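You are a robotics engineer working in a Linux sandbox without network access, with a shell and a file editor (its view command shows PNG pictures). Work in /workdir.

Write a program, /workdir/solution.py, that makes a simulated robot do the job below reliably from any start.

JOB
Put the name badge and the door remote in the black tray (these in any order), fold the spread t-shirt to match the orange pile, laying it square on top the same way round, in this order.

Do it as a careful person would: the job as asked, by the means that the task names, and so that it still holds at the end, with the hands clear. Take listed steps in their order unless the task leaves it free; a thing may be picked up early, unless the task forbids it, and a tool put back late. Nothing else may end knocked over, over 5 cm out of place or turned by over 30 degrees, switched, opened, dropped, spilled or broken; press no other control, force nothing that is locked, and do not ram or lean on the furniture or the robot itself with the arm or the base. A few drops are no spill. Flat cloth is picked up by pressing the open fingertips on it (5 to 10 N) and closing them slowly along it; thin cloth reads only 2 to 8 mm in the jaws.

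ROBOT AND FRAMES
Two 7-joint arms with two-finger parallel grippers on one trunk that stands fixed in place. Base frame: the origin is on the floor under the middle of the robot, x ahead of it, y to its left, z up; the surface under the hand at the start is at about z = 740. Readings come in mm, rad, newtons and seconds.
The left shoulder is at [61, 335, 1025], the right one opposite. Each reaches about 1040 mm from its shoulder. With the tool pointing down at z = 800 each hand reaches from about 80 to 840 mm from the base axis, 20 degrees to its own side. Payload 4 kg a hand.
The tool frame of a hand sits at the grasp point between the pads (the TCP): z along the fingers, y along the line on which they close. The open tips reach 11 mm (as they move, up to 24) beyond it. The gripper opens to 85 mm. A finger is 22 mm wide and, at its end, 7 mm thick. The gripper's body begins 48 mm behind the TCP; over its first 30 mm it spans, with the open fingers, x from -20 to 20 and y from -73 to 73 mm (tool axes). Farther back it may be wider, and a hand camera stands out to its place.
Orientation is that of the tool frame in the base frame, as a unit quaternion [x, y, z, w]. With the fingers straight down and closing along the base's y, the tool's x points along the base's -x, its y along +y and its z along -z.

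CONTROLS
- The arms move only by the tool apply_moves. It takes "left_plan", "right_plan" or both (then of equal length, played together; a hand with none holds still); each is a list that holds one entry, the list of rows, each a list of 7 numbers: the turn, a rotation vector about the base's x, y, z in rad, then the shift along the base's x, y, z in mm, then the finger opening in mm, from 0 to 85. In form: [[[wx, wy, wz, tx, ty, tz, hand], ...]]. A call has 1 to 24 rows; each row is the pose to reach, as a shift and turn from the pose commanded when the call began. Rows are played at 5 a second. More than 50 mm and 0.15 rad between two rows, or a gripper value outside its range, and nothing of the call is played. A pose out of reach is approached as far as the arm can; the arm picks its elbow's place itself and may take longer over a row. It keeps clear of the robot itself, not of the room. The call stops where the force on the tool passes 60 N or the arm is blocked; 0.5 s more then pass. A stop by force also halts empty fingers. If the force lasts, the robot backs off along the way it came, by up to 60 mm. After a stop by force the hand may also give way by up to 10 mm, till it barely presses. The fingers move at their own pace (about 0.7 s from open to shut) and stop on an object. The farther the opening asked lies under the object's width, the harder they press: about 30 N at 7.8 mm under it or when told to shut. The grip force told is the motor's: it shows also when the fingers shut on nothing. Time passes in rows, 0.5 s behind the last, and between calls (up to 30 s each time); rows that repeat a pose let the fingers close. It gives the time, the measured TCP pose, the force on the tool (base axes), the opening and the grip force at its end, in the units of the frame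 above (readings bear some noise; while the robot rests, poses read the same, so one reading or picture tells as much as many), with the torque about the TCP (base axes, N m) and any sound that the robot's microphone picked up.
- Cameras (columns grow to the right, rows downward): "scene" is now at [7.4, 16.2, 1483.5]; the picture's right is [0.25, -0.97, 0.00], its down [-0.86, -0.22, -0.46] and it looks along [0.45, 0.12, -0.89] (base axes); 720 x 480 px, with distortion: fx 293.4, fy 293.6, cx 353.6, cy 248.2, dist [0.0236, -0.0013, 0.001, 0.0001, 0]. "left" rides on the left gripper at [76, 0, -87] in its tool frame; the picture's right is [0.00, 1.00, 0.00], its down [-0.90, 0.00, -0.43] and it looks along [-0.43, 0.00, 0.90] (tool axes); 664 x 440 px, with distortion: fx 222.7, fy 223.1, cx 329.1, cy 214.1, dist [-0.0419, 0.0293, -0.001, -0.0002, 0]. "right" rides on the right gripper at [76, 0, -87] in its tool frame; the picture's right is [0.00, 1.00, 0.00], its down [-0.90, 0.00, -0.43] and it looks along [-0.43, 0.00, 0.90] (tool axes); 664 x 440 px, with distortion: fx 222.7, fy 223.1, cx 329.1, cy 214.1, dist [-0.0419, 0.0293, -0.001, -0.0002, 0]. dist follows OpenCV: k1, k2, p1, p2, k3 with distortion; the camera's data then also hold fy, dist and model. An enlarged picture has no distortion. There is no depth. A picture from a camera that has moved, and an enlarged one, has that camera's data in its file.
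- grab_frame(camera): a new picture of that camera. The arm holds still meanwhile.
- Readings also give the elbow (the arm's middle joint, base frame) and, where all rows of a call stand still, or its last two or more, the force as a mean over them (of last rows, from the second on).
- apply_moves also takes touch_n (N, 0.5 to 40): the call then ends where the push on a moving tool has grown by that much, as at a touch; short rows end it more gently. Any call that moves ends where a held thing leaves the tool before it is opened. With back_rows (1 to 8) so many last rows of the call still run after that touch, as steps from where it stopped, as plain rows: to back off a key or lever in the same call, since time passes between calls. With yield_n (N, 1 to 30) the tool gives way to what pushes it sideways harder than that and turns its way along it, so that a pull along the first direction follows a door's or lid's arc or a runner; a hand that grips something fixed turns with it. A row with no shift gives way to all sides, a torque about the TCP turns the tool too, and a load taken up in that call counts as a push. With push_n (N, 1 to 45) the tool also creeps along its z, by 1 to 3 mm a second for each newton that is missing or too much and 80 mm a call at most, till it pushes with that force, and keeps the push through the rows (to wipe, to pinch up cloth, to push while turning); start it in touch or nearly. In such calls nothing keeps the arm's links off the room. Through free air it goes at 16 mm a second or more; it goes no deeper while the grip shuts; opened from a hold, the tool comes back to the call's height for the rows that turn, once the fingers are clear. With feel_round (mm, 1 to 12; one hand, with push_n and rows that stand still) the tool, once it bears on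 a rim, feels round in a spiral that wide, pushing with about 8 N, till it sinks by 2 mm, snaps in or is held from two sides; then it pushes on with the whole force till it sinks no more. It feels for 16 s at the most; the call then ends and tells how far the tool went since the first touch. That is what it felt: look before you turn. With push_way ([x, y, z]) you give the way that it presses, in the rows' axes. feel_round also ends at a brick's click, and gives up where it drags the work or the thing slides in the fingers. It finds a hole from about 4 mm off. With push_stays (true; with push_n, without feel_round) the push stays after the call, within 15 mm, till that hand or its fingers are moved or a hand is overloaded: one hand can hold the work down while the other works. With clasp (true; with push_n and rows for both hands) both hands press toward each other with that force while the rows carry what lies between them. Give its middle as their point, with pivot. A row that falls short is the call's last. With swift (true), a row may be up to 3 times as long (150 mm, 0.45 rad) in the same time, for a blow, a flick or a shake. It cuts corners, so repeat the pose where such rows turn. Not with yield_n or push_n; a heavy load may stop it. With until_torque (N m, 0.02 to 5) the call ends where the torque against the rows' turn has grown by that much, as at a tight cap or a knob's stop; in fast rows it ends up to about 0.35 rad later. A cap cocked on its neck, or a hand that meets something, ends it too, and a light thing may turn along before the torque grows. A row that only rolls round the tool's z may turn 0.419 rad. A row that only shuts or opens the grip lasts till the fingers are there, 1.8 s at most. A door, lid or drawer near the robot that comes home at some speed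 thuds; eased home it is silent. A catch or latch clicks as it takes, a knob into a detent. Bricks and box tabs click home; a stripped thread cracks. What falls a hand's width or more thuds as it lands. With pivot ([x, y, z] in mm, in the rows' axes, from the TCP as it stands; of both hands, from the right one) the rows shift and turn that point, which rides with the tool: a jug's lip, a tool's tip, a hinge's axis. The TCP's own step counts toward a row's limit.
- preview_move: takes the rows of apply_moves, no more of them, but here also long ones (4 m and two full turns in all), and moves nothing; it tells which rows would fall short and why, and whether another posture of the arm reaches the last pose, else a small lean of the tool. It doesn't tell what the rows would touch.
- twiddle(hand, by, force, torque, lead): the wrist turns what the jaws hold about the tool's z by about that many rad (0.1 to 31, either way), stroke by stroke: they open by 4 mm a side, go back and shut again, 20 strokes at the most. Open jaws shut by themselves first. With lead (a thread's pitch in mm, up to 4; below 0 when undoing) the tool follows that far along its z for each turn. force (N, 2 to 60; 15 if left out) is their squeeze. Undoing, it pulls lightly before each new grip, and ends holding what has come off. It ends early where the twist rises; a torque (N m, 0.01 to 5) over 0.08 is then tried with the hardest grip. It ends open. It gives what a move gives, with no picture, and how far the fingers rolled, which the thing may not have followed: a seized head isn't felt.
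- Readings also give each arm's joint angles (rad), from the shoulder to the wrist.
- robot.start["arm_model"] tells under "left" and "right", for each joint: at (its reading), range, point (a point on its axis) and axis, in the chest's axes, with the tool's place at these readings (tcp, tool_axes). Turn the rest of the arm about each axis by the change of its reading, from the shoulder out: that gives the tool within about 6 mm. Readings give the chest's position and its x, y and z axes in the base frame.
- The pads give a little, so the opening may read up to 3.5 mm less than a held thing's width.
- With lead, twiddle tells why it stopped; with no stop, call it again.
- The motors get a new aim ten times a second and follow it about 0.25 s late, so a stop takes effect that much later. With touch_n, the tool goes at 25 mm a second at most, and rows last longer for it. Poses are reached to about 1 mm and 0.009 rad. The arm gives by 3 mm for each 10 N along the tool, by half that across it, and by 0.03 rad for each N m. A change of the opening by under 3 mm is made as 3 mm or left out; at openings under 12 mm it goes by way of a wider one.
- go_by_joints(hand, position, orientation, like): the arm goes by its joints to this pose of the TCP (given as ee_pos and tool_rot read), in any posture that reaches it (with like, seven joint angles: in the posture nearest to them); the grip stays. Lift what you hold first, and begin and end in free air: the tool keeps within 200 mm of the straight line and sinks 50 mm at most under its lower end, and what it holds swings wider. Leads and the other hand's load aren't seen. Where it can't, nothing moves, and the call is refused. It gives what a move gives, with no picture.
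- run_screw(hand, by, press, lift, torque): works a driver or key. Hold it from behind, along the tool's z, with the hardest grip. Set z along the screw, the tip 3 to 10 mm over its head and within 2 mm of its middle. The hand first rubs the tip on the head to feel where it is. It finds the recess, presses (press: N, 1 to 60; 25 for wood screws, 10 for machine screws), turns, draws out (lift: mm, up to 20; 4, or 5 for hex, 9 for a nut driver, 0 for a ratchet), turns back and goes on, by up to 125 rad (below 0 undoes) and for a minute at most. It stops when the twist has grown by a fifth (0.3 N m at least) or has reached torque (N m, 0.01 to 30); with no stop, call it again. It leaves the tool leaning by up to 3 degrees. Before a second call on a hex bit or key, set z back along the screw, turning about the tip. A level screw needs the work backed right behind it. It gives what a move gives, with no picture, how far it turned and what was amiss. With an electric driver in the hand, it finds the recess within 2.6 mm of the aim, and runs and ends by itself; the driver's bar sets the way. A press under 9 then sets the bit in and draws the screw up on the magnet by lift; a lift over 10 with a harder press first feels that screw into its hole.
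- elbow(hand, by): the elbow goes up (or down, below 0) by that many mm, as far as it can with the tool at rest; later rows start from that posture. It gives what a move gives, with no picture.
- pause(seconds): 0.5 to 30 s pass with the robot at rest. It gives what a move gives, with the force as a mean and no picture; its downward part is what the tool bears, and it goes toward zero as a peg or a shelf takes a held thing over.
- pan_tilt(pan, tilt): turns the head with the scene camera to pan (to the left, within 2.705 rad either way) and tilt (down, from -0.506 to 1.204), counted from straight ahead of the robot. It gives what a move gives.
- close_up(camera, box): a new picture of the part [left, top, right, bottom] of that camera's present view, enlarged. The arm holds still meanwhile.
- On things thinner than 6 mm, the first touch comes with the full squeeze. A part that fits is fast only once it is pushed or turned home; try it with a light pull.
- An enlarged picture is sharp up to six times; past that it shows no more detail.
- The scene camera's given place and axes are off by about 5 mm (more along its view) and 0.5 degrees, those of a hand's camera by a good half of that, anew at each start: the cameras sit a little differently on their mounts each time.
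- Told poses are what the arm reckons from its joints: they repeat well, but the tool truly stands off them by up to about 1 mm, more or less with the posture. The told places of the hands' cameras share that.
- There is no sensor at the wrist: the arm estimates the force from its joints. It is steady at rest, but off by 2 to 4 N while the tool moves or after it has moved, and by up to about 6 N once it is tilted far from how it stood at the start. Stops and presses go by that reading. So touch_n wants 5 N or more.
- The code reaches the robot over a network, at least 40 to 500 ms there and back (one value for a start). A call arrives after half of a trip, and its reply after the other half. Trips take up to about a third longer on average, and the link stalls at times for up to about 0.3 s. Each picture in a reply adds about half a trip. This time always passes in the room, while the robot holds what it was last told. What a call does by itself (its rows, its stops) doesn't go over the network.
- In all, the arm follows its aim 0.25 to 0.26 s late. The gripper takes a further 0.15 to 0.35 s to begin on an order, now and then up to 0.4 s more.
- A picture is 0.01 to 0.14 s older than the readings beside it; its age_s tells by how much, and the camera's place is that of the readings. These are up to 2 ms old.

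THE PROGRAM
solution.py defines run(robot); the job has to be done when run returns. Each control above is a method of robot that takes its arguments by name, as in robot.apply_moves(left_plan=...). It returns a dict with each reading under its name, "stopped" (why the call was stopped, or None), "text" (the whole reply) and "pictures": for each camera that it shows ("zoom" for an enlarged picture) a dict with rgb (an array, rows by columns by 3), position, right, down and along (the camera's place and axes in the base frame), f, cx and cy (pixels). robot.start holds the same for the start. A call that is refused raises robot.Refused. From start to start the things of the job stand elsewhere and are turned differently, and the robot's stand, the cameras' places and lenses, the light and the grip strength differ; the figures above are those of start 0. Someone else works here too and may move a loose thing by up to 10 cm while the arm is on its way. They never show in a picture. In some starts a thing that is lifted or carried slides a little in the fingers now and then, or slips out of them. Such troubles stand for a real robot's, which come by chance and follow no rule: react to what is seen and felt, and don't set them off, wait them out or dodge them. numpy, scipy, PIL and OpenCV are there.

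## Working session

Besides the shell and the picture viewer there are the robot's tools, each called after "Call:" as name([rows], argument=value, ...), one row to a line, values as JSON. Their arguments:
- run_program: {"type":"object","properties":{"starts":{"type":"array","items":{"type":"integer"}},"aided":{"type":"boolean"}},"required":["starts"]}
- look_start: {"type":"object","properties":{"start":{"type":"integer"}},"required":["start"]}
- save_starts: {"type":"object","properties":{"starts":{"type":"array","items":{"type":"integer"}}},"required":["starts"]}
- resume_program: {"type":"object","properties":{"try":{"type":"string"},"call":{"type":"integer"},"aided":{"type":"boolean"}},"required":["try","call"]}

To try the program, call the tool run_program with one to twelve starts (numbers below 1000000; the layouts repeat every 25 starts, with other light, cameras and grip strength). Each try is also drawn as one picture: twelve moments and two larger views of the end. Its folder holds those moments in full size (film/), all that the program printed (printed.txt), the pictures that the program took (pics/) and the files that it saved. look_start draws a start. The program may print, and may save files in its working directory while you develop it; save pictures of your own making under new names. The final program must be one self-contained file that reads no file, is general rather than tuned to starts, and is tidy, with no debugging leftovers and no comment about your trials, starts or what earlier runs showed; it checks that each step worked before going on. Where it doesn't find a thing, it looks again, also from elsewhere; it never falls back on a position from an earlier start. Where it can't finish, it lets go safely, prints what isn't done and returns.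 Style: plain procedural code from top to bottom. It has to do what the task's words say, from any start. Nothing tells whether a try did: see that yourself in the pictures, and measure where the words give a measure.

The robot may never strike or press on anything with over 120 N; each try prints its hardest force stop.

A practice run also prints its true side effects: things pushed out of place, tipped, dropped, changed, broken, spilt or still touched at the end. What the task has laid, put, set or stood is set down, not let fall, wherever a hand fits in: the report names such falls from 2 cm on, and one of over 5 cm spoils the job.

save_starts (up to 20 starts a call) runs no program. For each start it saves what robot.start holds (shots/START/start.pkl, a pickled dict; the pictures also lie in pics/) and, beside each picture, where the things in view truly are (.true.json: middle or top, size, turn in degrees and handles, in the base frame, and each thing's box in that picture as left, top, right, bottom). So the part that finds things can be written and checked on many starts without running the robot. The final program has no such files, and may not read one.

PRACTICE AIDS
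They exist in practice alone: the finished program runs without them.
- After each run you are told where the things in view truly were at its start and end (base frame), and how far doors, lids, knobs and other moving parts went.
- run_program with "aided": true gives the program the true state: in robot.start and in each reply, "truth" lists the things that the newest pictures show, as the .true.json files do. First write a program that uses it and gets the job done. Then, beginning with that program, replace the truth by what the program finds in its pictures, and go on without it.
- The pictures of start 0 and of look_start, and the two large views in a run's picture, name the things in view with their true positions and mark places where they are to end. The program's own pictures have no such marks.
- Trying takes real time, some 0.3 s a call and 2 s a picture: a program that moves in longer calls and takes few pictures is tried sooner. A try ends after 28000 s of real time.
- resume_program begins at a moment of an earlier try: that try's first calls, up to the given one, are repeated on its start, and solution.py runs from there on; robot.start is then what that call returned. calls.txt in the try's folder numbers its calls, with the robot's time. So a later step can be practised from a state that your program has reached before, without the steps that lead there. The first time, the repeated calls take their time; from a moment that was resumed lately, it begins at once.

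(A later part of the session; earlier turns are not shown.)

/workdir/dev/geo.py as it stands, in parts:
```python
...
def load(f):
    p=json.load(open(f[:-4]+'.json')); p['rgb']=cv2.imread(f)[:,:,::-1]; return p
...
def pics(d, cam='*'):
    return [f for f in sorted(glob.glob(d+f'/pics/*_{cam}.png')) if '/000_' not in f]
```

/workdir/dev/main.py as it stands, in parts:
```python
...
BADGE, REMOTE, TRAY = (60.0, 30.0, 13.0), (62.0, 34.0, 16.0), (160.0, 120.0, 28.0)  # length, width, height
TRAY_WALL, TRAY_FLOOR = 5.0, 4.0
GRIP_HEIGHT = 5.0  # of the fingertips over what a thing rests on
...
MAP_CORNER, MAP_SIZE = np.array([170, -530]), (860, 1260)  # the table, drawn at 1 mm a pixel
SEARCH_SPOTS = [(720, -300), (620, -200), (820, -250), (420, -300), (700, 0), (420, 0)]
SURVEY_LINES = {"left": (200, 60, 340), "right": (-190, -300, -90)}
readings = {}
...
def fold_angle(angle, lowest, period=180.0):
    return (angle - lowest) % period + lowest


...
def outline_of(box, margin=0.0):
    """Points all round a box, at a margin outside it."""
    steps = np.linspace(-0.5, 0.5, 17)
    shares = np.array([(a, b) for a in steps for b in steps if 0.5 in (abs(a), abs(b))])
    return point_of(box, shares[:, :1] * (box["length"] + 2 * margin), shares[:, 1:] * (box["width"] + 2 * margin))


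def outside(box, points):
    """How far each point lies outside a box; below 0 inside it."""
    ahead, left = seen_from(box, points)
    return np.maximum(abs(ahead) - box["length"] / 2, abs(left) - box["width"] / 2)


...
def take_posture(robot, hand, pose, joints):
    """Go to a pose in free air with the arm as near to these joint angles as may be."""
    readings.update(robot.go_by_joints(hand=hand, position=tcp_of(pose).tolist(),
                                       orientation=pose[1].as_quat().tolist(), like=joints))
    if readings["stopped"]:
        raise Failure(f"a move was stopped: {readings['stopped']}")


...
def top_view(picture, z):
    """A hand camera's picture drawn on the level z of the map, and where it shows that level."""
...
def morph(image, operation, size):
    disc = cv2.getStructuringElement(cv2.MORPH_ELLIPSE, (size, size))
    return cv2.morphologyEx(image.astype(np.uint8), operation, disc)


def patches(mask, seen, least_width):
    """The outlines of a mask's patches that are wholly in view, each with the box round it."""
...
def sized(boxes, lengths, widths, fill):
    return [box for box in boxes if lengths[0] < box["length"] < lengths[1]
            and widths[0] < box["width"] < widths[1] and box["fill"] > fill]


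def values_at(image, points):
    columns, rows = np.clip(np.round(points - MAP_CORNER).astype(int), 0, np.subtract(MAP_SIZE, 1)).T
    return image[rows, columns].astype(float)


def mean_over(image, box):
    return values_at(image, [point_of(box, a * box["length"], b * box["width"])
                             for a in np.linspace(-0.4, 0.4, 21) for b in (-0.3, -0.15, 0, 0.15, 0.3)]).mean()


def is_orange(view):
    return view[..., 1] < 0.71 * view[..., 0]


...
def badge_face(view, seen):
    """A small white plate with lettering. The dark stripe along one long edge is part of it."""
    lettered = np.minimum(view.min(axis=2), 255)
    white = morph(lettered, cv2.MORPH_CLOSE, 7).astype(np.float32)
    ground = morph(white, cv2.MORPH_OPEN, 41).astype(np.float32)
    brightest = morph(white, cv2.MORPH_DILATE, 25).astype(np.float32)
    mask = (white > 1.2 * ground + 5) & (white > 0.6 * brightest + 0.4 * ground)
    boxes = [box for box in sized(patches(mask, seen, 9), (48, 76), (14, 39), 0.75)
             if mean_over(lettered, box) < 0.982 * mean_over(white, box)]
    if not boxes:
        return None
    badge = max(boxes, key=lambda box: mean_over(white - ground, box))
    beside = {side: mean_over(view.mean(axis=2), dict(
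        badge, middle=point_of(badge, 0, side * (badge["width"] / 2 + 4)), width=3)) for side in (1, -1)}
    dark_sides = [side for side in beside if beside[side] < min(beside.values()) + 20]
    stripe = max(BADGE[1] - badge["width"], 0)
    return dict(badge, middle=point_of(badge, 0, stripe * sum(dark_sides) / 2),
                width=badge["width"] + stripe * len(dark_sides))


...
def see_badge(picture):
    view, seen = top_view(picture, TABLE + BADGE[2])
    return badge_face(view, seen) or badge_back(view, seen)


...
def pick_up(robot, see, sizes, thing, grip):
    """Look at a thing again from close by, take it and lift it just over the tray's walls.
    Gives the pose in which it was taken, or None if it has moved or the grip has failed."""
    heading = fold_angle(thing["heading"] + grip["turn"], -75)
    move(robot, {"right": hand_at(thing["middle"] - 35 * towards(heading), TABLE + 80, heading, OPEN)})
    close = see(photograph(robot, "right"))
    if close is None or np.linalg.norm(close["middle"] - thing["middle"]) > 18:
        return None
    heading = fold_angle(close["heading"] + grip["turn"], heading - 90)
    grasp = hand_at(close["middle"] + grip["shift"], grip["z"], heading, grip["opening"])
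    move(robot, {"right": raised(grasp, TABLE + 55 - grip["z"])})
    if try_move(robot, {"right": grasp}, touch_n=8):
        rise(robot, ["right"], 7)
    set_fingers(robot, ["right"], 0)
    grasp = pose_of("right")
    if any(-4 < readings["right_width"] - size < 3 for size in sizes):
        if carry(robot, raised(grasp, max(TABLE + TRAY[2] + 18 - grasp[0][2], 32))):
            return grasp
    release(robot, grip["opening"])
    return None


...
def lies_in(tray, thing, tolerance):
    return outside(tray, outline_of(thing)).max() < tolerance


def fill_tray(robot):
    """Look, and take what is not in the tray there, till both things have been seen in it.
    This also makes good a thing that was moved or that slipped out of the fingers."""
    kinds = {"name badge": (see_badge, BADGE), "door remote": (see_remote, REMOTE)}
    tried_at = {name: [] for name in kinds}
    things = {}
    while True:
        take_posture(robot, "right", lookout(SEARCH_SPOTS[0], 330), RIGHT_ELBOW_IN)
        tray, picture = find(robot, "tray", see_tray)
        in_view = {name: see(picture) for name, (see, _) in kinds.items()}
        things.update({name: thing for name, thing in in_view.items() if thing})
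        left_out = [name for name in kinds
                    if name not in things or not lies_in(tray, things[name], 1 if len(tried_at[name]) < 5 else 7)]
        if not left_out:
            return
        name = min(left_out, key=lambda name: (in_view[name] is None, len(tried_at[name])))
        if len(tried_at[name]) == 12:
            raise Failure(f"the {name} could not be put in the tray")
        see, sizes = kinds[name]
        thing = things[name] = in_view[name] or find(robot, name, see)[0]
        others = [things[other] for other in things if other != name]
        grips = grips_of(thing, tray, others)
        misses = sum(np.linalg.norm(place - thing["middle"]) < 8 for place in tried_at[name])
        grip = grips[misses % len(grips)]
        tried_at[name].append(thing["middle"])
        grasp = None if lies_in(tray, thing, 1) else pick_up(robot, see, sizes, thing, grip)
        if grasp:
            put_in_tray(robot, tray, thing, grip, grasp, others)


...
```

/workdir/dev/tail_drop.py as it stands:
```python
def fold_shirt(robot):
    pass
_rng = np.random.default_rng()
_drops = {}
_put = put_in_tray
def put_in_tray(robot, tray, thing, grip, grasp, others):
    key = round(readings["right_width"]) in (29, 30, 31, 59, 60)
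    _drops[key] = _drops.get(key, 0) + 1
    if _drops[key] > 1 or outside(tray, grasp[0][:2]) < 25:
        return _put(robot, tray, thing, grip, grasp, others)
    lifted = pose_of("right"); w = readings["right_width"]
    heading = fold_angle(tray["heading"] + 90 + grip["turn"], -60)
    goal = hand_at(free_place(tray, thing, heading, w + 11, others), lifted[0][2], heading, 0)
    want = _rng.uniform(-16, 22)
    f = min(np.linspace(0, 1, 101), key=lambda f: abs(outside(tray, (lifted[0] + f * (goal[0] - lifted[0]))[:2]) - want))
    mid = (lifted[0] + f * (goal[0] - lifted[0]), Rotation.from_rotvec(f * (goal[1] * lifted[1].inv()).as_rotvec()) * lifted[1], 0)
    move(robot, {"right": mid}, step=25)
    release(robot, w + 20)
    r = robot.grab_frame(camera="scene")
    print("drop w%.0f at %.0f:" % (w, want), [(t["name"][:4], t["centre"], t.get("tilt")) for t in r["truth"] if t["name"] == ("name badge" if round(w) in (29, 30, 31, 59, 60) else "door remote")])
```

View /workdir/dev/v.png

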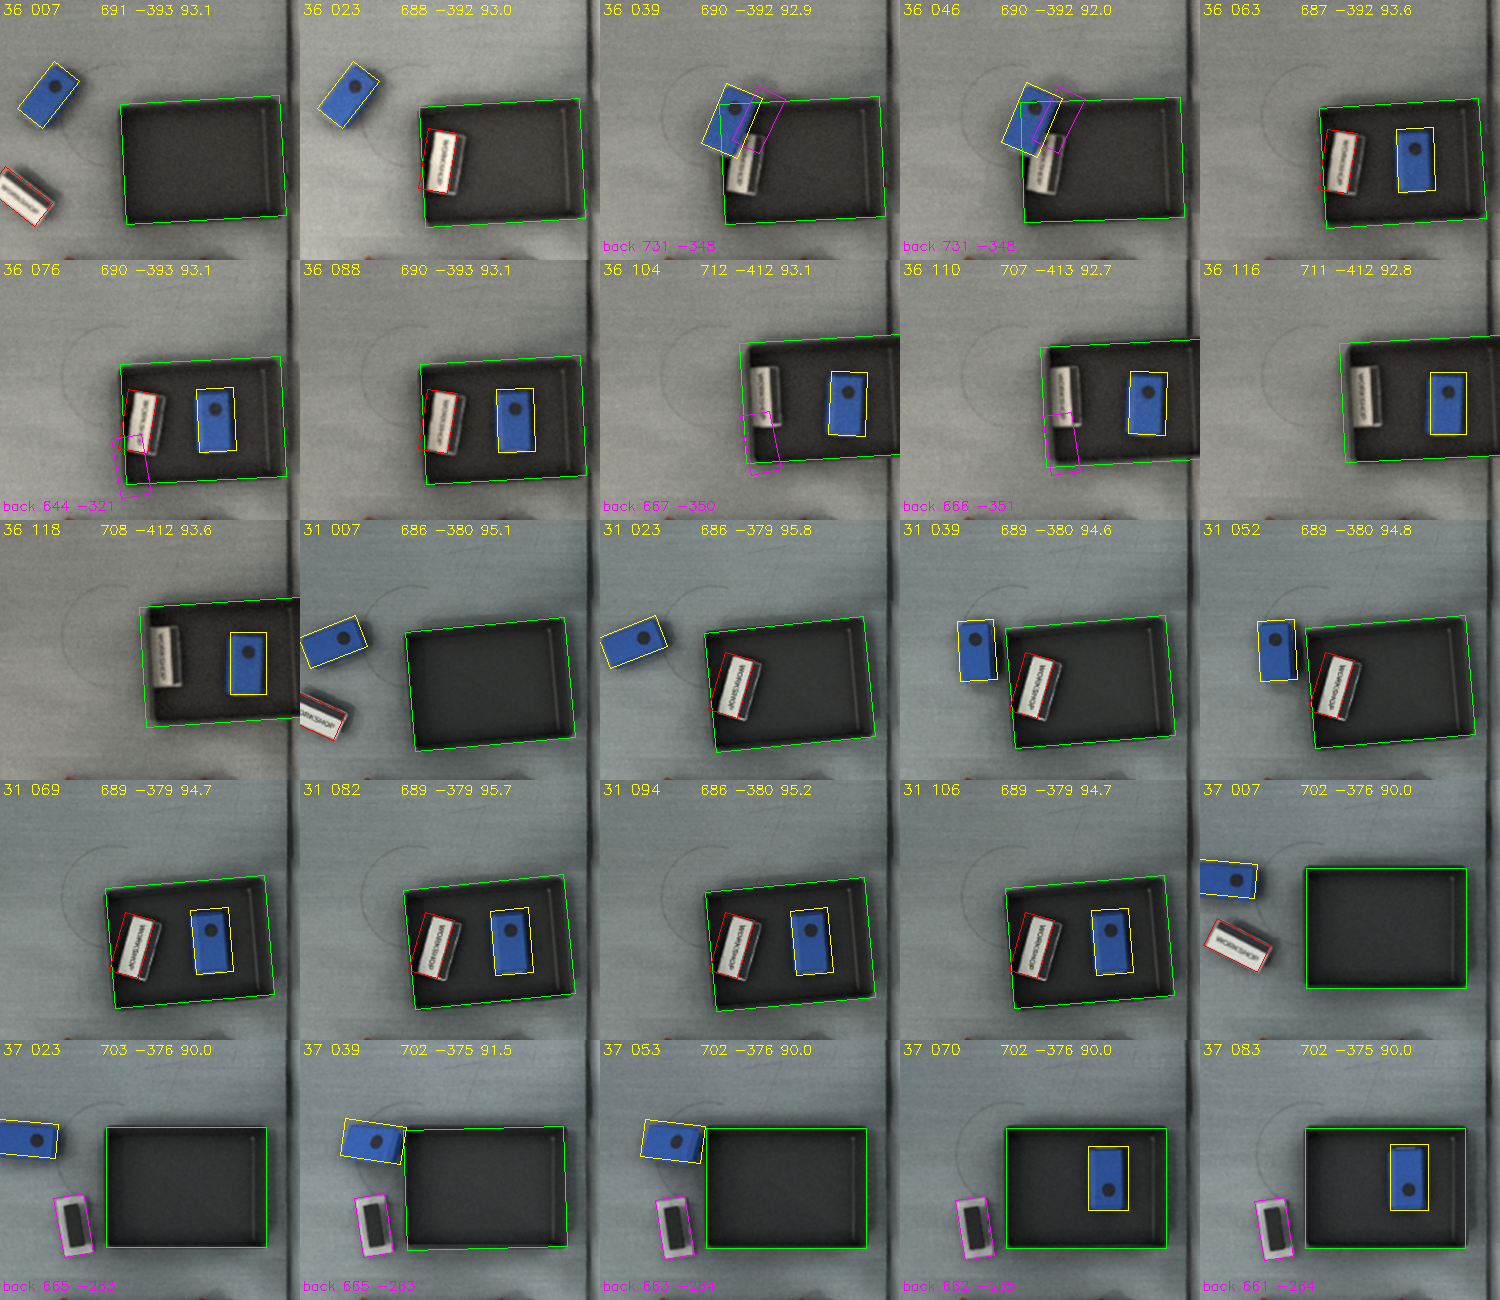

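```bash
cd /workdir && cat > dev/t4.py <<'E'
import sys, glob, numpy as np, cv2, time
sys.path.insert(0,'/workdir/dev')
from geo import *
import main as M
from multiprocessing import Pool
def one(f):
    p=load(f); p['position']=np.array(p['position'])
    v,s=M.top_view(p,753)
    b = np.minimum(v.max(axis=2), 255)
    g = M.morph(b, cv2.MORPH_CLOSE, 27)
    out=[]
    for x in M.sized(M.patches(b < 0.75 * g, s, 9), (34, 52), (13, 25), 0.8):
        r=M.values_at(b, M.outline_of(x,2))/M.mean_over(b,x)
        if np.quantile(r,.1)>1.1: out.append("%s %s %.0fx%.0f fill %.2f min %.2f q10 %.2f q25 %.2f q50 %.2f z%.0f"%(f[14:], x['middle'].round(), x['length'],x['width'],x['fill'],r.min(),*np.quantile(r,[.1,.25,.5]),p['position'][2]))
    return out
fs=[f for d in sorted(glob.glob('/workdir/runs/01[67]_*')) for f in pics(d,'right')]
with Pool(2) as P: r=sum(P.map(one,fs),[])
for x in r:
    if '017_start37' not in x or '/02' in x: print(x)
E
python3 dev/t4.py
```

```text
016_start16/pics/007_right.png [ 634. -444.] 38x16 fill 0.81 min 0.98 q10 1.27 q25 1.44 q50 2.02 z1070
016_start16/pics/105_right.png [ 635. -445.] 35x15 fill 0.81 min 0.94 q10 1.18 q25 1.33 q50 1.87 z1070
016_start16/pics/118_right.png [ 636. -444.] 36x15 fill 0.83 min 1.02 q10 1.26 q25 1.41 q50 1.75 z1069
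016_start16/pics/120_right.png [ 636. -444.] 35x14 fill 0.84 min 0.93 q10 1.21 q25 1.33 q50 1.92 z1070
016_start16/pics/122_right.png [ 568. -224.] 43x16 fill 0.86 min 1.07 q10 1.16 q25 1.23 q50 1.38 z1070
016_start16/pics/122_right.png [ 739. -444.] 45x16 fill 0.81 min 0.91 q10 1.11 q25 1.16 q50 1.32 z1070
016_start16/pics/136_right.png [ 636. -443.] 38x15 fill 0.82 min 0.92 q10 1.17 q25 1.35 q50 1.70 z1070
016_start16/pics/138_right.png [ 568. -223.] 43x16 fill 0.87 min 1.07 q10 1.14 q25 1.24 q50 1.36 z1070
016_start23/pics/057_right.png [ 749. -333.] 45x17 fill 0.94 min 1.11 q10 1.40 q25 1.65 q50 1.93 z1069
016_start23/pics/074_right.png [ 790. -318.] 39x19 fill 0.83 min 1.09 q10 1.27 q25 1.33 q50 2.03 z1070
016_start23/pics/074_right.png [ 748. -333.] 46x18 fill 0.89 min 1.11 q10 1.38 q25 1.66 q50 2.06 z1070
016_start23/pics/076_right.png [ 743. -333.] 52x19 fill 0.95 min 1.00 q10 1.28 q25 1.52 q50 1.78 z919
016_start23/pics/086_right.png [ 748. -333.] 45x17 fill 0.94 min 1.29 q10 1.39 q25 1.63 q50 1.92 z1069
016_start23/pics/101_right.png [ 748. -333.] 45x18 fill 0.92 min 1.14 q10 1.44 q25 1.56 q50 1.92 z1070
016_start23/pics/104_right.png [ 749. -333.] 45x18 fill 0.93 min 1.32 q10 1.46 q25 1.62 q50 1.97 z1070
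016_start24/pics/023_right.png [ 678. -256.] 47x19 fill 0.82 min 1.56 q10 1.66 q25 1.74 q50 1.85 z1069
016_start24/pics/023_right.png [ 644. -422.] 43x15 fill 0.84 min 0.94 q10 1.21 q25 1.41 q50 1.79 z1069
016_start24/pics/039_right.png [ 678. -256.] 45x19 fill 0.82 min 1.47 q10 1.60 q25 1.67 q50 1.81 z1070
016_start24/pics/042_right.png [ 678. -256.] 45x19 fill 0.81 min 1.53 q10 1.61 q25 1.67 q50 1.81 z1070
016_start24/pics/044_right.png [ 563. -220.] 43x16 fill 0.88 min 1.04 q10 1.13 q25 1.19 q50 1.38 z1069
016_start24/pics/046_right.png [ 688. -254.] 43x15 fill 0.84 min 1.03 q10 1.44 q25 1.48 q50 1.58 z918
016_start24/pics/050_right.png [ 644. -425.] 36x14 fill 0.82 min 0.89 q10 1.22 q25 1.39 q50 1.54 z1070
016_start24/pics/052_right.png [ 678. -256.] 47x19 fill 0.82 min 1.57 q10 1.65 q25 1.77 q50 1.87 z1070
016_start24/pics/055_right.png [ 687. -254.] 42x16 fill 0.86 min 0.78 q10 1.30 q25 1.47 q50 1.60 z919
016_start24/pics/058_right.png [ 679. -256.] 47x20 fill 0.81 min 1.54 q10 1.62 q25 1.73 q50 1.81 z1070
016_start24/pics/058_right.png [ 644. -420.] 48x16 fill 0.82 min 0.93 q10 1.22 q25 1.40 q50 1.83 z1070
016_start24/pics/061_right.png [ 680. -256.] 48x19 fill 0.81 min 1.55 q10 1.62 q25 1.76 q50 1.88 z1069
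016_start24/pics/061_right.png [ 644. -426.] 36x15 fill 0.80 min 0.84 q10 1.31 q25 1.49 q50 1.78 z1069
016_start24/pics/063_right.png [ 564. -219.] 42x17 fill 0.83 min 1.03 q10 1.12 q25 1.21 q50 1.42 z1071
016_start24/pics/065_right.png [ 687. -254.] 41x15 fill 0.85 min 0.99 q10 1.26 q25 1.44 q50 1.57 z918
016_start24/pics/069_right.png [ 679. -255.] 47x19 fill 0.80 min 1.51 q10 1.62 q25 1.74 q50 1.83 z1070
016_start24/pics/069_right.png [ 644. -423.] 41x16 fill 0.81 min 0.96 q10 1.21 q25 1.42 q50 1.75 z1070
016_start24/pics/071_right.png [ 678. -256.] 47x20 fill 0.80 min 1.53 q10 1.64 q25 1.72 q50 1.82 z1070
016_start24/pics/074_right.png [ 563. -220.] 43x16 fill 0.86 min 1.08 q10 1.13 q25 1.21 q50 1.37 z1070
016_start24/pics/076_right.png [ 689. -253.] 46x15 fill 0.88 min 0.95 q10 1.44 q25 1.53 q50 1.62 z918
016_start24/pics/080_right.png [ 679. -256.] 46x19 fill 0.81 min 1.46 q10 1.54 q25 1.68 q50 1.78 z1070
016_start24/pics/082_right.png [ 679. -256.] 47x19 fill 0.81 min 1.48 q10 1.59 q25 1.70 q50 1.84 z1070
016_start24/pics/084_right.png [ 562. -217.] 41x16 fill 0.86 min 0.94 q10 1.11 q25 1.20 q50 1.37 z1070
016_start24/pics/087_right.png [ 688. -254.] 43x16 fill 0.87 min 0.76 q10 1.41 q25 1.50 q50 1.56 z917
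016_start24/pics/090_right.png [ 679. -256.] 48x19 fill 0.80 min 1.50 q10 1.61 q25 1.72 q50 1.82 z1070
016_start24/pics/095_right.png [ 563. -218.] 41x16 fill 0.85 min 1.00 q10 1.11 q25 1.19 q50 1.39 z1070
016_start26/pics/042_right.png [ 737. -470.] 48x23 fill 0.94 min 0.94 q10 1.31 q25 1.45 q50 1.57 z920
016_start26/pics/116_right.png [ 772. -343.] 42x20 fill 0.80 min 1.01 q10 1.34 q25 4.04 q50 4.52 z1070
016_start26/pics/122_right.png [ 772. -343.] 41x19 fill 0.83 min 1.03 q10 1.36 q25 3.71 q50 4.48 z1070
016_start26/pics/128_right.png [ 772. -343.] 41x19 fill 0.83 min 1.00 q10 1.38 q25 3.15 q50 4.54 z1069
016_start26/pics/133_right.png [ 771. -342.] 41x19 fill 0.83 min 0.91 q10 1.32 q25 3.35 q50 4.32 z1070
016_start26/pics/139_right.png [ 772. -343.] 41x19 fill 0.81 min 1.01 q10 1.33 q25 3.45 q50 4.44 z1070
016_start26/pics/139_right.png [ 656. -459.] 36x14 fill 0.81 min 1.05 q10 1.32 q25 1.48 q50 1.58 z1070
016_start27/pics/007_right.png [ 696. -425.] 42x13 fill 0.86 min 1.00 q10 1.14 q25 1.27 q50 1.35 z1070
017_start16/pics/023_right.png [ 675. -368.] 45x17 fill 0.93 min 1.85 q10 2.02 q25 2.65 q50 3.01 z1070
017_start16/pics/042_right.png [ 676. -364.] 51x20 fill 0.89 min 0.92 q10 1.15 q25 1.54 q50 2.72 z930
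017_start16/pics/054_right.png [ 669. -384.] 47x18 fill 0.93 min 2.22 q10 2.38 q25 2.56 q50 2.90 z1069
017_start16/pics/054_right.png [ 634. -437.] 50x15 fill 0.83 min 0.88 q10 1.16 q25 1.35 q50 1.54 z1069
017_start16/pics/056_right.png [ 670. -384.] 50x20 fill 0.91 min 1.44 q10 1.79 q25 2.25 q50 2.92 z929
017_start16/pics/066_right.png [ 669. -384.] 47x18 fill 0.92 min 2.04 q10 2.28 q25 2.51 q50 2.92 z1070
017_start30/pics/041_right.png [ 674. -432.] 43x16 fill 0.81 min 0.89 q10 1.19 q25 1.37 q50 1.50 z930
017_start30/pics/055_right.png [ 749. -256.] 48x14 fill 0.85 min 1.05 q10 1.20 q25 1.37 q50 1.48 z1070
017_start32/pics/022_right.png [ 665. -452.] 37x15 fill 0.81 min 0.93 q10 1.19 q25 1.34 q50 1.57 z1070
017_start32/pics/025_right.png [ 675. -295.] 41x13 fill 0.82 min 0.94 q10 1.16 q25 1.29 q50 1.45 z929
017_start33/pics/007_right.png [ 771. -269.] 35x15 fill 0.83 min 1.27 q10 1.39 q25 1.45 q50 1.53 z1070
017_start33/pics/007_right.png [ 630. -432.] 49x15 fill 0.82 min 0.95 q10 1.23 q25 1.41 q50 1.93 z1070
017_start33/pics/023_right.png [ 771. -269.] 35x14 fill 0.83 min 1.25 q10 1.32 q25 1.39 q50 1.47 z1069
017_start33/pics/023_right.png [ 631. -433.] 46x17 fill 0.81 min 0.86 q10 1.19 q25 1.39 q50 1.74 z1069
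017_start36/pics/010_right.png [ 666. -222.] 50x19 fill 0.92 min 0.80 q10 1.39 q25 1.77 q50 1.94 z930
017_start36/pics/023_right.png [ 645. -321.] 35x17 fill 0.85 min 0.90 q10 1.10 q25 1.28 q50 2.31 z1070
017_start36/pics/039_right.png [ 644. -321.] 36x18 fill 0.83 min 0.90 q10 1.19 q25 1.47 q50 2.57 z1069
017_start36/pics/039_right.png [ 731. -348.] 36x18 fill 0.86 min 1.04 q10 1.22 q25 1.35 q50 2.58 z1069
017_start36/pics/039_right.png [ 640. -453.] 42x16 fill 0.82 min 0.88 q10 1.20 q25 1.36 q50 1.81 z1069
017_start36/pics/046_right.png [ 731. -348.] 35x17 fill 0.84 min 1.01 q10 1.23 q25 1.34 q50 2.49 z1070
017_start36/pics/076_right.png [ 644. -321.] 35x15 fill 0.82 min 0.89 q10 1.22 q25 1.59 q50 2.68 z1071
017_start36/pics/104_right.png [ 667. -350.] 39x16 fill 0.86 min 0.91 q10 1.22 q25 1.79 q50 2.39 z1070
017_start36/pics/110_right.png [ 666. -351.] 37x15 fill 0.92 min 1.02 q10 1.28 q25 1.88 q50 2.31 z1069
017_start37/pics/023_right.png [ 665. -263.] 45x18 fill 0.95 min 1.54 q10 1.69 q25 3.31 q50 3.50 z1070
```

```bash
cd /workdir && python3 - <<'E'
s=open('dev/main.py').read()
def rep(a,b):
    global s
    assert s.count(a)==1,(a,s.count(a))
    s=s.replace(a,b)
rep('''(34, 52), (13, 25), 0.8)
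             if np.quantile(values_at(brightness, outline_of(box, 2)), 0.1) > 1.15''','''(41, 55), (15, 24), 0.88)
             if np.quantile(values_at(brightness, outline_of(box, 2)), 0.1) > 1.25''')
rep('TRAY_WALL, TRAY_FLOOR = 5.0, 4.0','BADGE_CLIP = (44.0, 18.0)\nTRAY_WALL, TRAY_FLOOR = 5.0, 4.0')
rep('(see_badge, BADGE), "door','(see_badge, BADGE + BADGE_CLIP), "door')
rep('any(-4 < readings["right_width"] - size < 3 for size in sizes)','any(-3.5 < readings["right_width"] - size < 1.5 for size in sizes)')
rep('''    return outside(tray, outline_of(thing)).max() < tolerance''','''    return outside(tray, thing["outline"]).max() < tolerance''')
rep('SEARCH_SPOTS = [(720, -300), (620, -200),','SEARCH_SPOTS = [(720, -300), (740, -380), (620, -200),')
rep('''    dark_sides = [side for side in beside if beside[side] < min(beside.values()) + 20]''','''    dark = max(min(beside.values()) + 20, 0.35 * mean_over(white, badge))
    dark_sides = [side for side in beside if beside[side] < dark]''')
open('dev/main.py','w').write(s)
E
cat dev/main.py dev/tail_log.py dev/tail_drop.py > solution.py; python3 dev/t2.py 017_start36 017_start31 017_start35; grep -E "see_|pick_up|set_down|carry| w .* g (1[0-9]|2[0-9])|stopped" runs/017_start35/log.txt | cut -c1-80 | sed -n 16,65p
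```

```text
79 see_badge (682,-277) h45.0 60x30
89 carry True
89 pick_up ok
94 carry True
97 set_down 748
107 see_tray (751,-376) h83.9 160x120
107 see_badge (754,-410) h174.7 63x38
107 see_remote (743,-324) h21.2 66x40
111 see_remote (741,-324) h20.7 67x40
       r tip [ 741. -323.  770.] goal [ 740. -324.  770.] w 0.0 g 25.9 F [1.2, 0
122 pick_up None
127 see_tray (751,-376) h84.1 160x120
127 see_badge (753,-410) h175.7 62x39
127 see_remote (742,-324) h21.3 67x41
132 see_remote (738,-325) h20.6 67x39
       r tip [ 738. -326.  770.] goal [ 738. -326.  770.] w 0.0 g 20.5 F [0.7, 1
144 pick_up None
149 see_tray (752,-376) h85.4 160x120
149 see_badge (754,-410) h175.0 63x38
149 see_remote (743,-324) h21.0 67x40
153 see_remote (741,-324) h20.6 67x39
       r tip [ 741. -324.  771.] goal [ 741. -324.  770.] w 0.0 g 23.5 F [1.4, -
164 pick_up None
169 see_tray (751,-376) h84.1 160x120
169 see_badge (753,-410) h175.5 62x39
169 see_remote (743,-324) h21.0 66x40
174 see_remote (739,-326) h21.1 67x39
       r tip [ 739. -326.  771.] goal [ 739. -326.  770.] w 0.0 g 23.9 F [0.7, 0
185 pick_up None
190 see_tray (751,-376) h84.1 160x120
190 see_badge (753,-410) h174.2 63x38
190 see_remote (742,-324) h20.6 67x40
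```

View /workdir/dev/v.png

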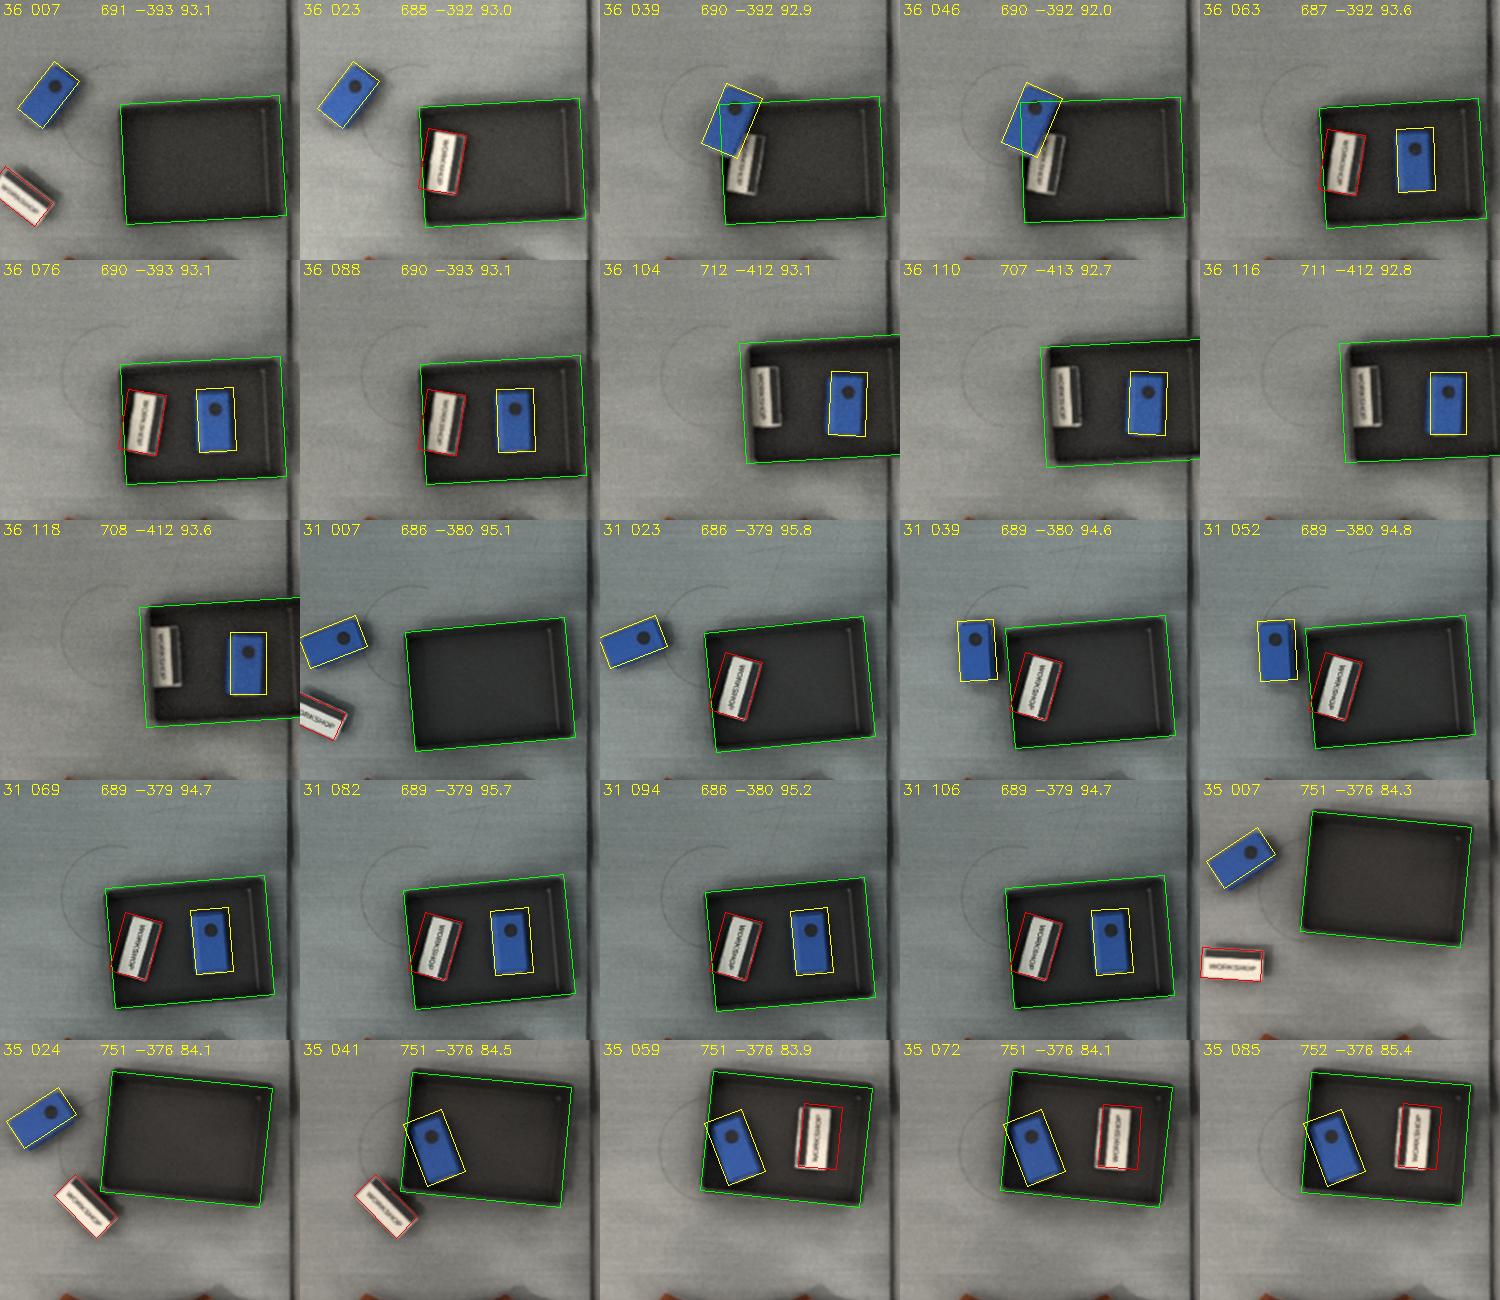

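```bash
cd /workdir && cp dev/main.py dev/main_old.py && sed -i 's/ground = morph(white, cv2.MORPH_OPEN, 41)/ground = morph(lettered, cv2.MORPH_OPEN, 41)/; s/1 if len(tried_at\[name\]) < 5 else 7/2 if len(tried_at[name]) < 5 else 7/; s/None if lies_in(tray, thing, 1)/None if lies_in(tray, thing, 2)/' dev/main.py && cat > dev/t5.py <<'E'
import sys, glob, numpy as np, cv2, time
sys.path.insert(0,'/workdir/dev')
from geo import *
import main as M, main_old as O
from multiprocessing import Pool
def fm(b): return "None" if b is None else "(%.0f,%.0f) h%.0f %.0fx%.0f"%(*b['middle'],b['heading']%180,b['length'],b['width'])
def one(f):
    p=load(f); p['position']=np.array(p['position'])
    a,b=O.see_badge(p),M.see_badge(p)
    if (a is None)!=(b is None) or (a and (np.linalg.norm(a['middle']-b['middle'])>2.5 or abs(M.fold_angle(a['heading']-b['heading'],-90))>3)):
        return ["%s z%.0f  %s -> %s"%(f[14:],p['position'][2],fm(a),fm(b))]
    return []
fs=[f for d in sorted(glob.glob('/workdir/runs/01[0567]_*')) for f in pics(d,'right')]
print(len(fs))
with Pool(2) as P: r=sum(P.map(one,fs),[])
print("\n".join(r))
E
python3 dev/t5.py
```

```text
404
015_start13/pics/027_right.png z914  None -> (715,-175) h3 49x30
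016_start16/pics/103_right.png z1069  None -> (663,-277) h28 59x30
016_start16/pics/118_right.png z1069  None -> (663,-277) h28 59x30
016_start16/pics/141_right.png z918  None -> (664,-275) h27 59x30
016_start24/pics/023_right.png z1069  None -> (675,-244) h8 58x30
016_start24/pics/046_right.png z918  None -> (680,-242) h9 57x30
016_start24/pics/050_right.png z1070  None -> (673,-244) h8 53x30
016_start24/pics/055_right.png z919  None -> (679,-242) h8 58x30
016_start24/pics/058_right.png z1070  None -> (671,-244) h7 50x30
016_start24/pics/065_right.png z918  None -> (680,-242) h8 57x30
016_start24/pics/076_right.png z918  (689,-253) h8 60x30 -> (679,-242) h8 58x30
016_start24/pics/080_right.png z1070  None -> (674,-244) h7 53x30
016_start24/pics/082_right.png z1070  None -> (674,-244) h8 53x30
016_start24/pics/090_right.png z1070  None -> (672,-244) h8 53x30
017_start36/pics/106_right.png z930  None -> (714,-363) h3 60x30
017_start37/pics/026_right.png z930  None -> (752,-172) h0 49x30
```

```bash
cd /workdir && python3 - <<'E'
import sys; sys.path.insert(0,'dev')
from geo import *
import main as M
ims=[]
for f in ['runs/017_start36/pics/104_right.png','runs/017_start36/pics/118_right.png','runs/017_start36/pics/039_right.png']:
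    p=load(f); p['position']=np.array(p['position'])
    v,s=M.top_view(p,753)
    l=np.minimum(v.min(axis=2),255)
    white = M.morph(l, cv2.MORPH_CLOSE, 7).astype(np.float32)
    ground = M.morph(l, cv2.MORPH_OPEN, 41).astype(np.float32)
    brightest = M.morph(white, cv2.MORPH_DILATE, 25).astype(np.float32)
    mask = (white > 1.2 * ground + 5) & (white > 0.6 * brightest + 0.4 * ground)
    for b in M.patches(mask,s,9):
        if np.linalg.norm(b['middle']-[710,-350])<45: print(f[-13:],b['middle'],b['length'],b['width'],b['fill'],M.mean_over(l,b)/M.mean_over(white,b))
    ims.append(np.hstack([a[110:250,470:620].astype(np.uint8) for a in (l,white,ground,mask*255)]))
cv2.imwrite('dev/v.png',cv2.resize(np.vstack(ims),None,fx=2,fy=2))
E
```

```text
104_right.png [ 740.         -355.99998474] 9.221921920776367 8.589465618133545 0.8012821317606873 0.9957633020456752
104_right.png [ 689.  -358.5] 10.0 9.0 0.8055555555555556 1.0007699455382821
118_right.png [ 740.         -355.99998474] 9.221921920776367 8.589465618133545 0.8012821317606873 0.9938990520676142
118_right.png [ 691. -358.] 11.0 11.0 0.82 0.9933549338608568
039_right.png [ 678.75143433 -330.1156311 ] 41.75132751464844 20.767436981201172 0.90683462988354 0.9661255212864793
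```

View /workdir/dev/v.png

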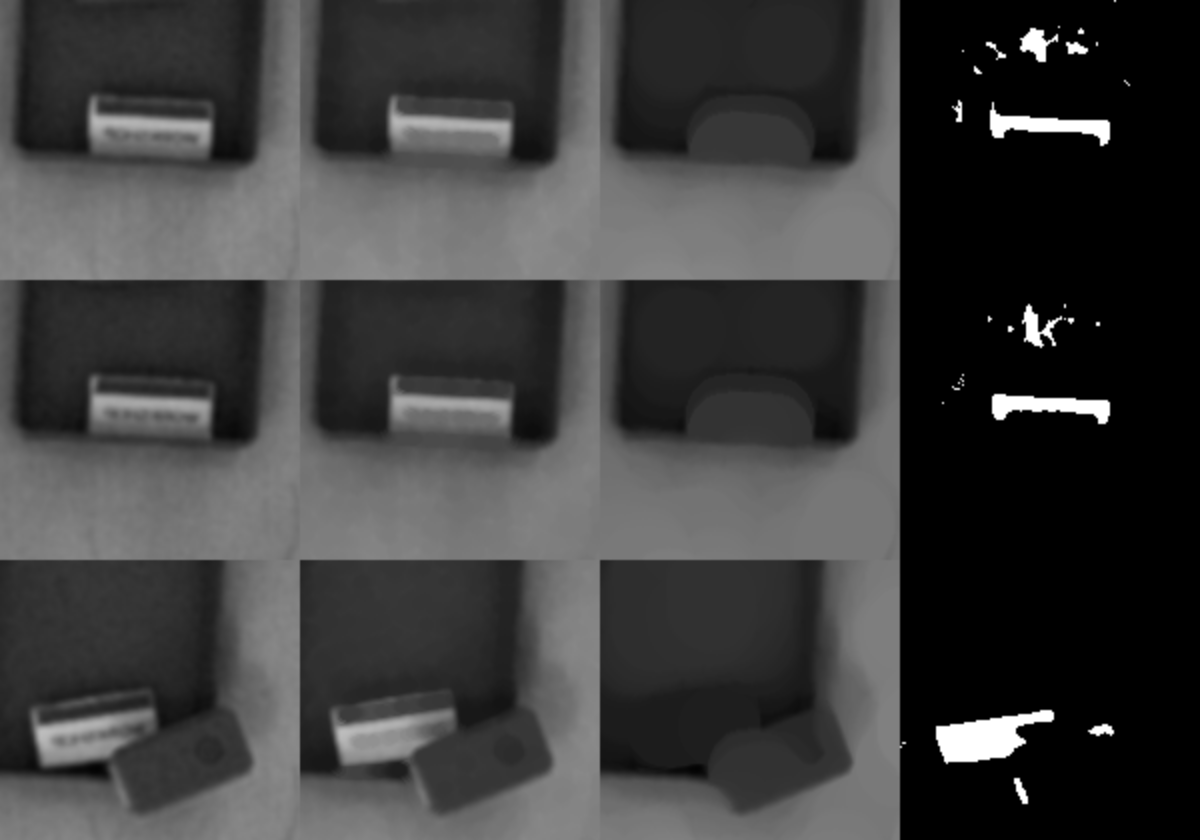

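```bash
cd /workdir && python3 - <<'E'
s=open('dev/main.py').read()
def rep(a,b):
    global s
    assert s.count(a)==1,(a,s.count(a))
    s=s.replace(a,b)
rep('''    mask = (white > 1.2 * ground + 5) & (white > 0.6 * brightest + 0.4 * ground)
    boxes = [box for box in sized(patches(mask, seen, 9), (48, 76), (14, 39), 0.75)
''','''    masks = [white > ground + np.maximum(share * (brightest - ground), 0.2 * ground + 5) for share in (0.6, 0.45)]
    boxes = [box for mask in masks for box in sized(patches(mask, seen, 9), (50, 76), (14, 39), 0.75)
''')
open('dev/main.py','w').write(s)
E
python3 dev/t5.py
```

```text
404
015_start13/pics/027_right.png z914  None -> (715,-176) h2 51x31
016_start16/pics/080_right.png z920  None -> (661,-283) h27 59x30
016_start16/pics/086_right.png z919  None -> (661,-283) h27 60x30
016_start16/pics/103_right.png z1069  None -> (662,-277) h28 60x30
016_start16/pics/118_right.png z1069  None -> (663,-277) h28 59x30
016_start16/pics/120_right.png z1070  None -> (663,-277) h28 60x30
016_start16/pics/134_right.png z1070  None -> (663,-277) h28 60x30
016_start16/pics/136_right.png z1070  None -> (662,-277) h28 60x30
016_start16/pics/141_right.png z918  None -> (663,-275) h27 60x30
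016_start24/pics/023_right.png z1069  None -> (676,-243) h8 59x30
016_start24/pics/026_right.png z921  None -> (689,-278) h172 57x31
016_start24/pics/039_right.png z1070  None -> (675,-243) h7 60x30
016_start24/pics/042_right.png z1070  None -> (675,-243) h7 60x30
016_start24/pics/046_right.png z918  None -> (678,-242) h9 61x30
016_start24/pics/050_right.png z1070  None -> (673,-244) h8 53x30
016_start24/pics/055_right.png z919  None -> (678,-242) h8 61x30
016_start24/pics/058_right.png z1070  None -> (676,-243) h8 59x30
016_start24/pics/061_right.png z1069  None -> (675,-243) h7 60x30
016_start24/pics/065_right.png z918  None -> (678,-241) h8 61x30
016_start24/pics/069_right.png z1070  None -> (675,-243) h7 60x30
016_start24/pics/071_right.png z1070  None -> (675,-243) h7 60x30
016_start24/pics/076_right.png z918  (689,-253) h8 60x30 -> (678,-242) h8 61x30
016_start24/pics/080_right.png z1070  None -> (675,-243) h7 60x30
016_start24/pics/082_right.png z1070  None -> (674,-244) h8 53x30
016_start24/pics/087_right.png z917  None -> (678,-242) h8 61x30
016_start24/pics/090_right.png z1070  None -> (672,-244) h8 53x30
016_start24/pics/093_right.png z1070  None -> (675,-243) h7 59x30
016_start28/pics/055_right.png z1069  None -> (667,-313) h174 62x43
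016_start28/pics/071_right.png z1070  None -> (666,-313) h174 63x43
016_start28/pics/078_right.png z1070  None -> (667,-313) h174 62x43
016_start28/pics/093_right.png z1070  None -> (667,-313) h174 63x43
016_start29/pics/086_right.png z1070  None -> (635,-425) h105 66x37
017_start36/pics/042_right.png z930  None -> (681,-329) h171 51x38
017_start36/pics/046_right.png z1070  None -> (683,-331) h172 50x37
017_start36/pics/104_right.png z1070  None -> (715,-362) h4 62x30
017_start36/pics/106_right.png z930  None -> (714,-363) h3 60x30
017_start36/pics/112_right.png z929  None -> (719,-364) h4 60x30
017_start36/pics/116_right.png z1069  None -> (715,-362) h3 61x30
017_start36/pics/118_right.png z1070  None -> (715,-362) h4 61x30
017_start36/pics/120_right.png z1069  None -> (714,-354) h3 60x44
017_start37/pics/026_right.png z930  None -> (752,-172) h0 51x30
017_start37/pics/166_right.png z1070  None -> (742,-468) h9 63x30
```

```bash
cd /workdir && cat > dev/t6.py <<'E'
import sys, glob, numpy as np, cv2, time
sys.path.insert(0,'/workdir/dev')
from geo import *
import main as M
from multiprocessing import Pool
def one(f):
    p=load(f); p['position']=np.array(p['position'])
    v,s=M.top_view(p,753)
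    lettered=np.minimum(v.min(axis=2),255)
    white = M.morph(lettered, cv2.MORPH_CLOSE, 7).astype(np.float32)
    ground = M.morph(lettered, cv2.MORPH_OPEN, 41).astype(np.float32)
    brightest = M.morph(white, cv2.MORPH_DILATE, 25).astype(np.float32)
    masks = [white > ground + np.maximum(share * (brightest - ground), 0.2 * ground + 5) for share in (0.6, 0.45)]
    boxes = [box for mask in masks for box in M.sized(M.patches(mask, s, 9), (50, 76), (14, 39), 0.75) if M.mean_over(lettered, box) < 0.982 * M.mean_over(white, box)]
    if not boxes: return []
    b=max(boxes, key=lambda box: M.mean_over(white - ground, box))
    t=np.median(lettered[s&~M.is_orange(v)])
    return [(round(M.mean_over(white,b)/t,2), round(M.mean_over(lettered,b)/M.mean_over(white,b),3), f[14:], b['middle'].round().tolist(), round(p['position'][2]))]
fs=[f for d in sorted(glob.glob('/workdir/runs/01[0567]_*')) for f in pics(d,'right')]
with Pool(2) as P: r=sum(P.map(one,fs),[])
r.sort()
for x in r[:22]: print(*x)
print()
r.sort(key=lambda x:-x[1])
for x in r[:12]: print(*x)
E
python3 dev/t6.py
```

```text
0.67 0.974 017_start37/pics/166_right.png [743.0, -474.0] 1070
0.73 0.98 016_start24/pics/026_right.png [689.0, -278.0] 921
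0.92 0.98 017_start37/pics/026_right.png [752.0, -174.0] 930
0.98 0.978 015_start13/pics/027_right.png [715.0, -176.0] 914
1.03 0.96 017_start36/pics/120_right.png [714.0, -354.0] 1069
1.07 0.968 016_start28/pics/078_right.png [667.0, -313.0] 1070
1.07 0.97 016_start28/pics/093_right.png [667.0, -313.0] 1070
1.08 0.967 016_start28/pics/055_right.png [667.0, -313.0] 1069
1.08 0.968 016_start28/pics/071_right.png [666.0, -313.0] 1070
1.09 0.981 017_start36/pics/104_right.png [714.0, -355.0] 1070
1.1 0.982 017_start36/pics/118_right.png [715.0, -355.0] 1070
1.11 0.981 017_start36/pics/116_right.png [715.0, -355.0] 1069
1.12 0.904 016_start29/pics/084_right.png [639.0, -421.0] 1069
1.12 0.922 016_start29/pics/092_right.png [639.0, -422.0] 1069
1.12 0.973 017_start36/pics/046_right.png [683.0, -331.0] 1070
1.18 0.816 016_start29/pics/086_right.png [635.0, -425.0] 1070
1.19 0.944 017_start36/pics/112_right.png [718.0, -357.0] 929
1.19 0.947 016_start29/pics/039_right.png [691.0, -332.0] 1070
1.19 0.959 017_start36/pics/042_right.png [681.0, -329.0] 930
1.25 0.941 016_start26/pics/039_right.png [711.0, -290.0] 1069
1.26 0.945 016_start26/pics/059_right.png [710.0, -295.0] 1070
1.28 0.955 010_start824/pics/009_right.png [676.0, -236.0] 1103

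1.1 0.982 017_start36/pics/118_right.png [715.0, -355.0] 1070
1.09 0.981 017_start36/pics/104_right.png [714.0, -355.0] 1070
1.11 0.981 017_start36/pics/116_right.png [715.0, -355.0] 1069
0.73 0.98 016_start24/pics/026_right.png [689.0, -278.0] 921
0.92 0.98 017_start37/pics/026_right.png [752.0, -174.0] 930
0.98 0.978 015_start13/pics/027_right.png [715.0, -176.0] 914
0.67 0.974 017_start37/pics/166_right.png [743.0, -474.0] 1070
1.12 0.973 017_start36/pics/046_right.png [683.0, -331.0] 1070
1.5 0.971 017_start33/pics/039_right.png [660.0, -295.0] 1069
1.07 0.97 016_start28/pics/093_right.png [667.0, -313.0] 1070
1.52 0.97 017_start33/pics/023_right.png [660.0, -295.0] 1069
1.52 0.969 015_start17/pics/041_right.png [766.0, -321.0] 1070
```

```bash
cd /workdir && python3 - <<'E'
s=open('dev/main.py').read()
def rep(a,b):
    global s
    assert s.count(a)==1,(a,s.count(a))
    s=s.replace(a,b)
rep('''             if mean_over(lettered, box) < 0.982 * mean_over(white, box)]
''','''             if mean_over(white, box) > max(1.016 * mean_over(lettered, box), table)]
''')
rep('''    masks = [white > ground''','''    table = np.median(lettered[seen & ~is_orange(view)])
    masks = [white > ground''')
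open('dev/main.py','w').write(s)
E
cat dev/main.py dev/tail_log.py dev/tail_drop.py > solution.py; python3 dev/t5.py | wc -l
```

```text
39
```

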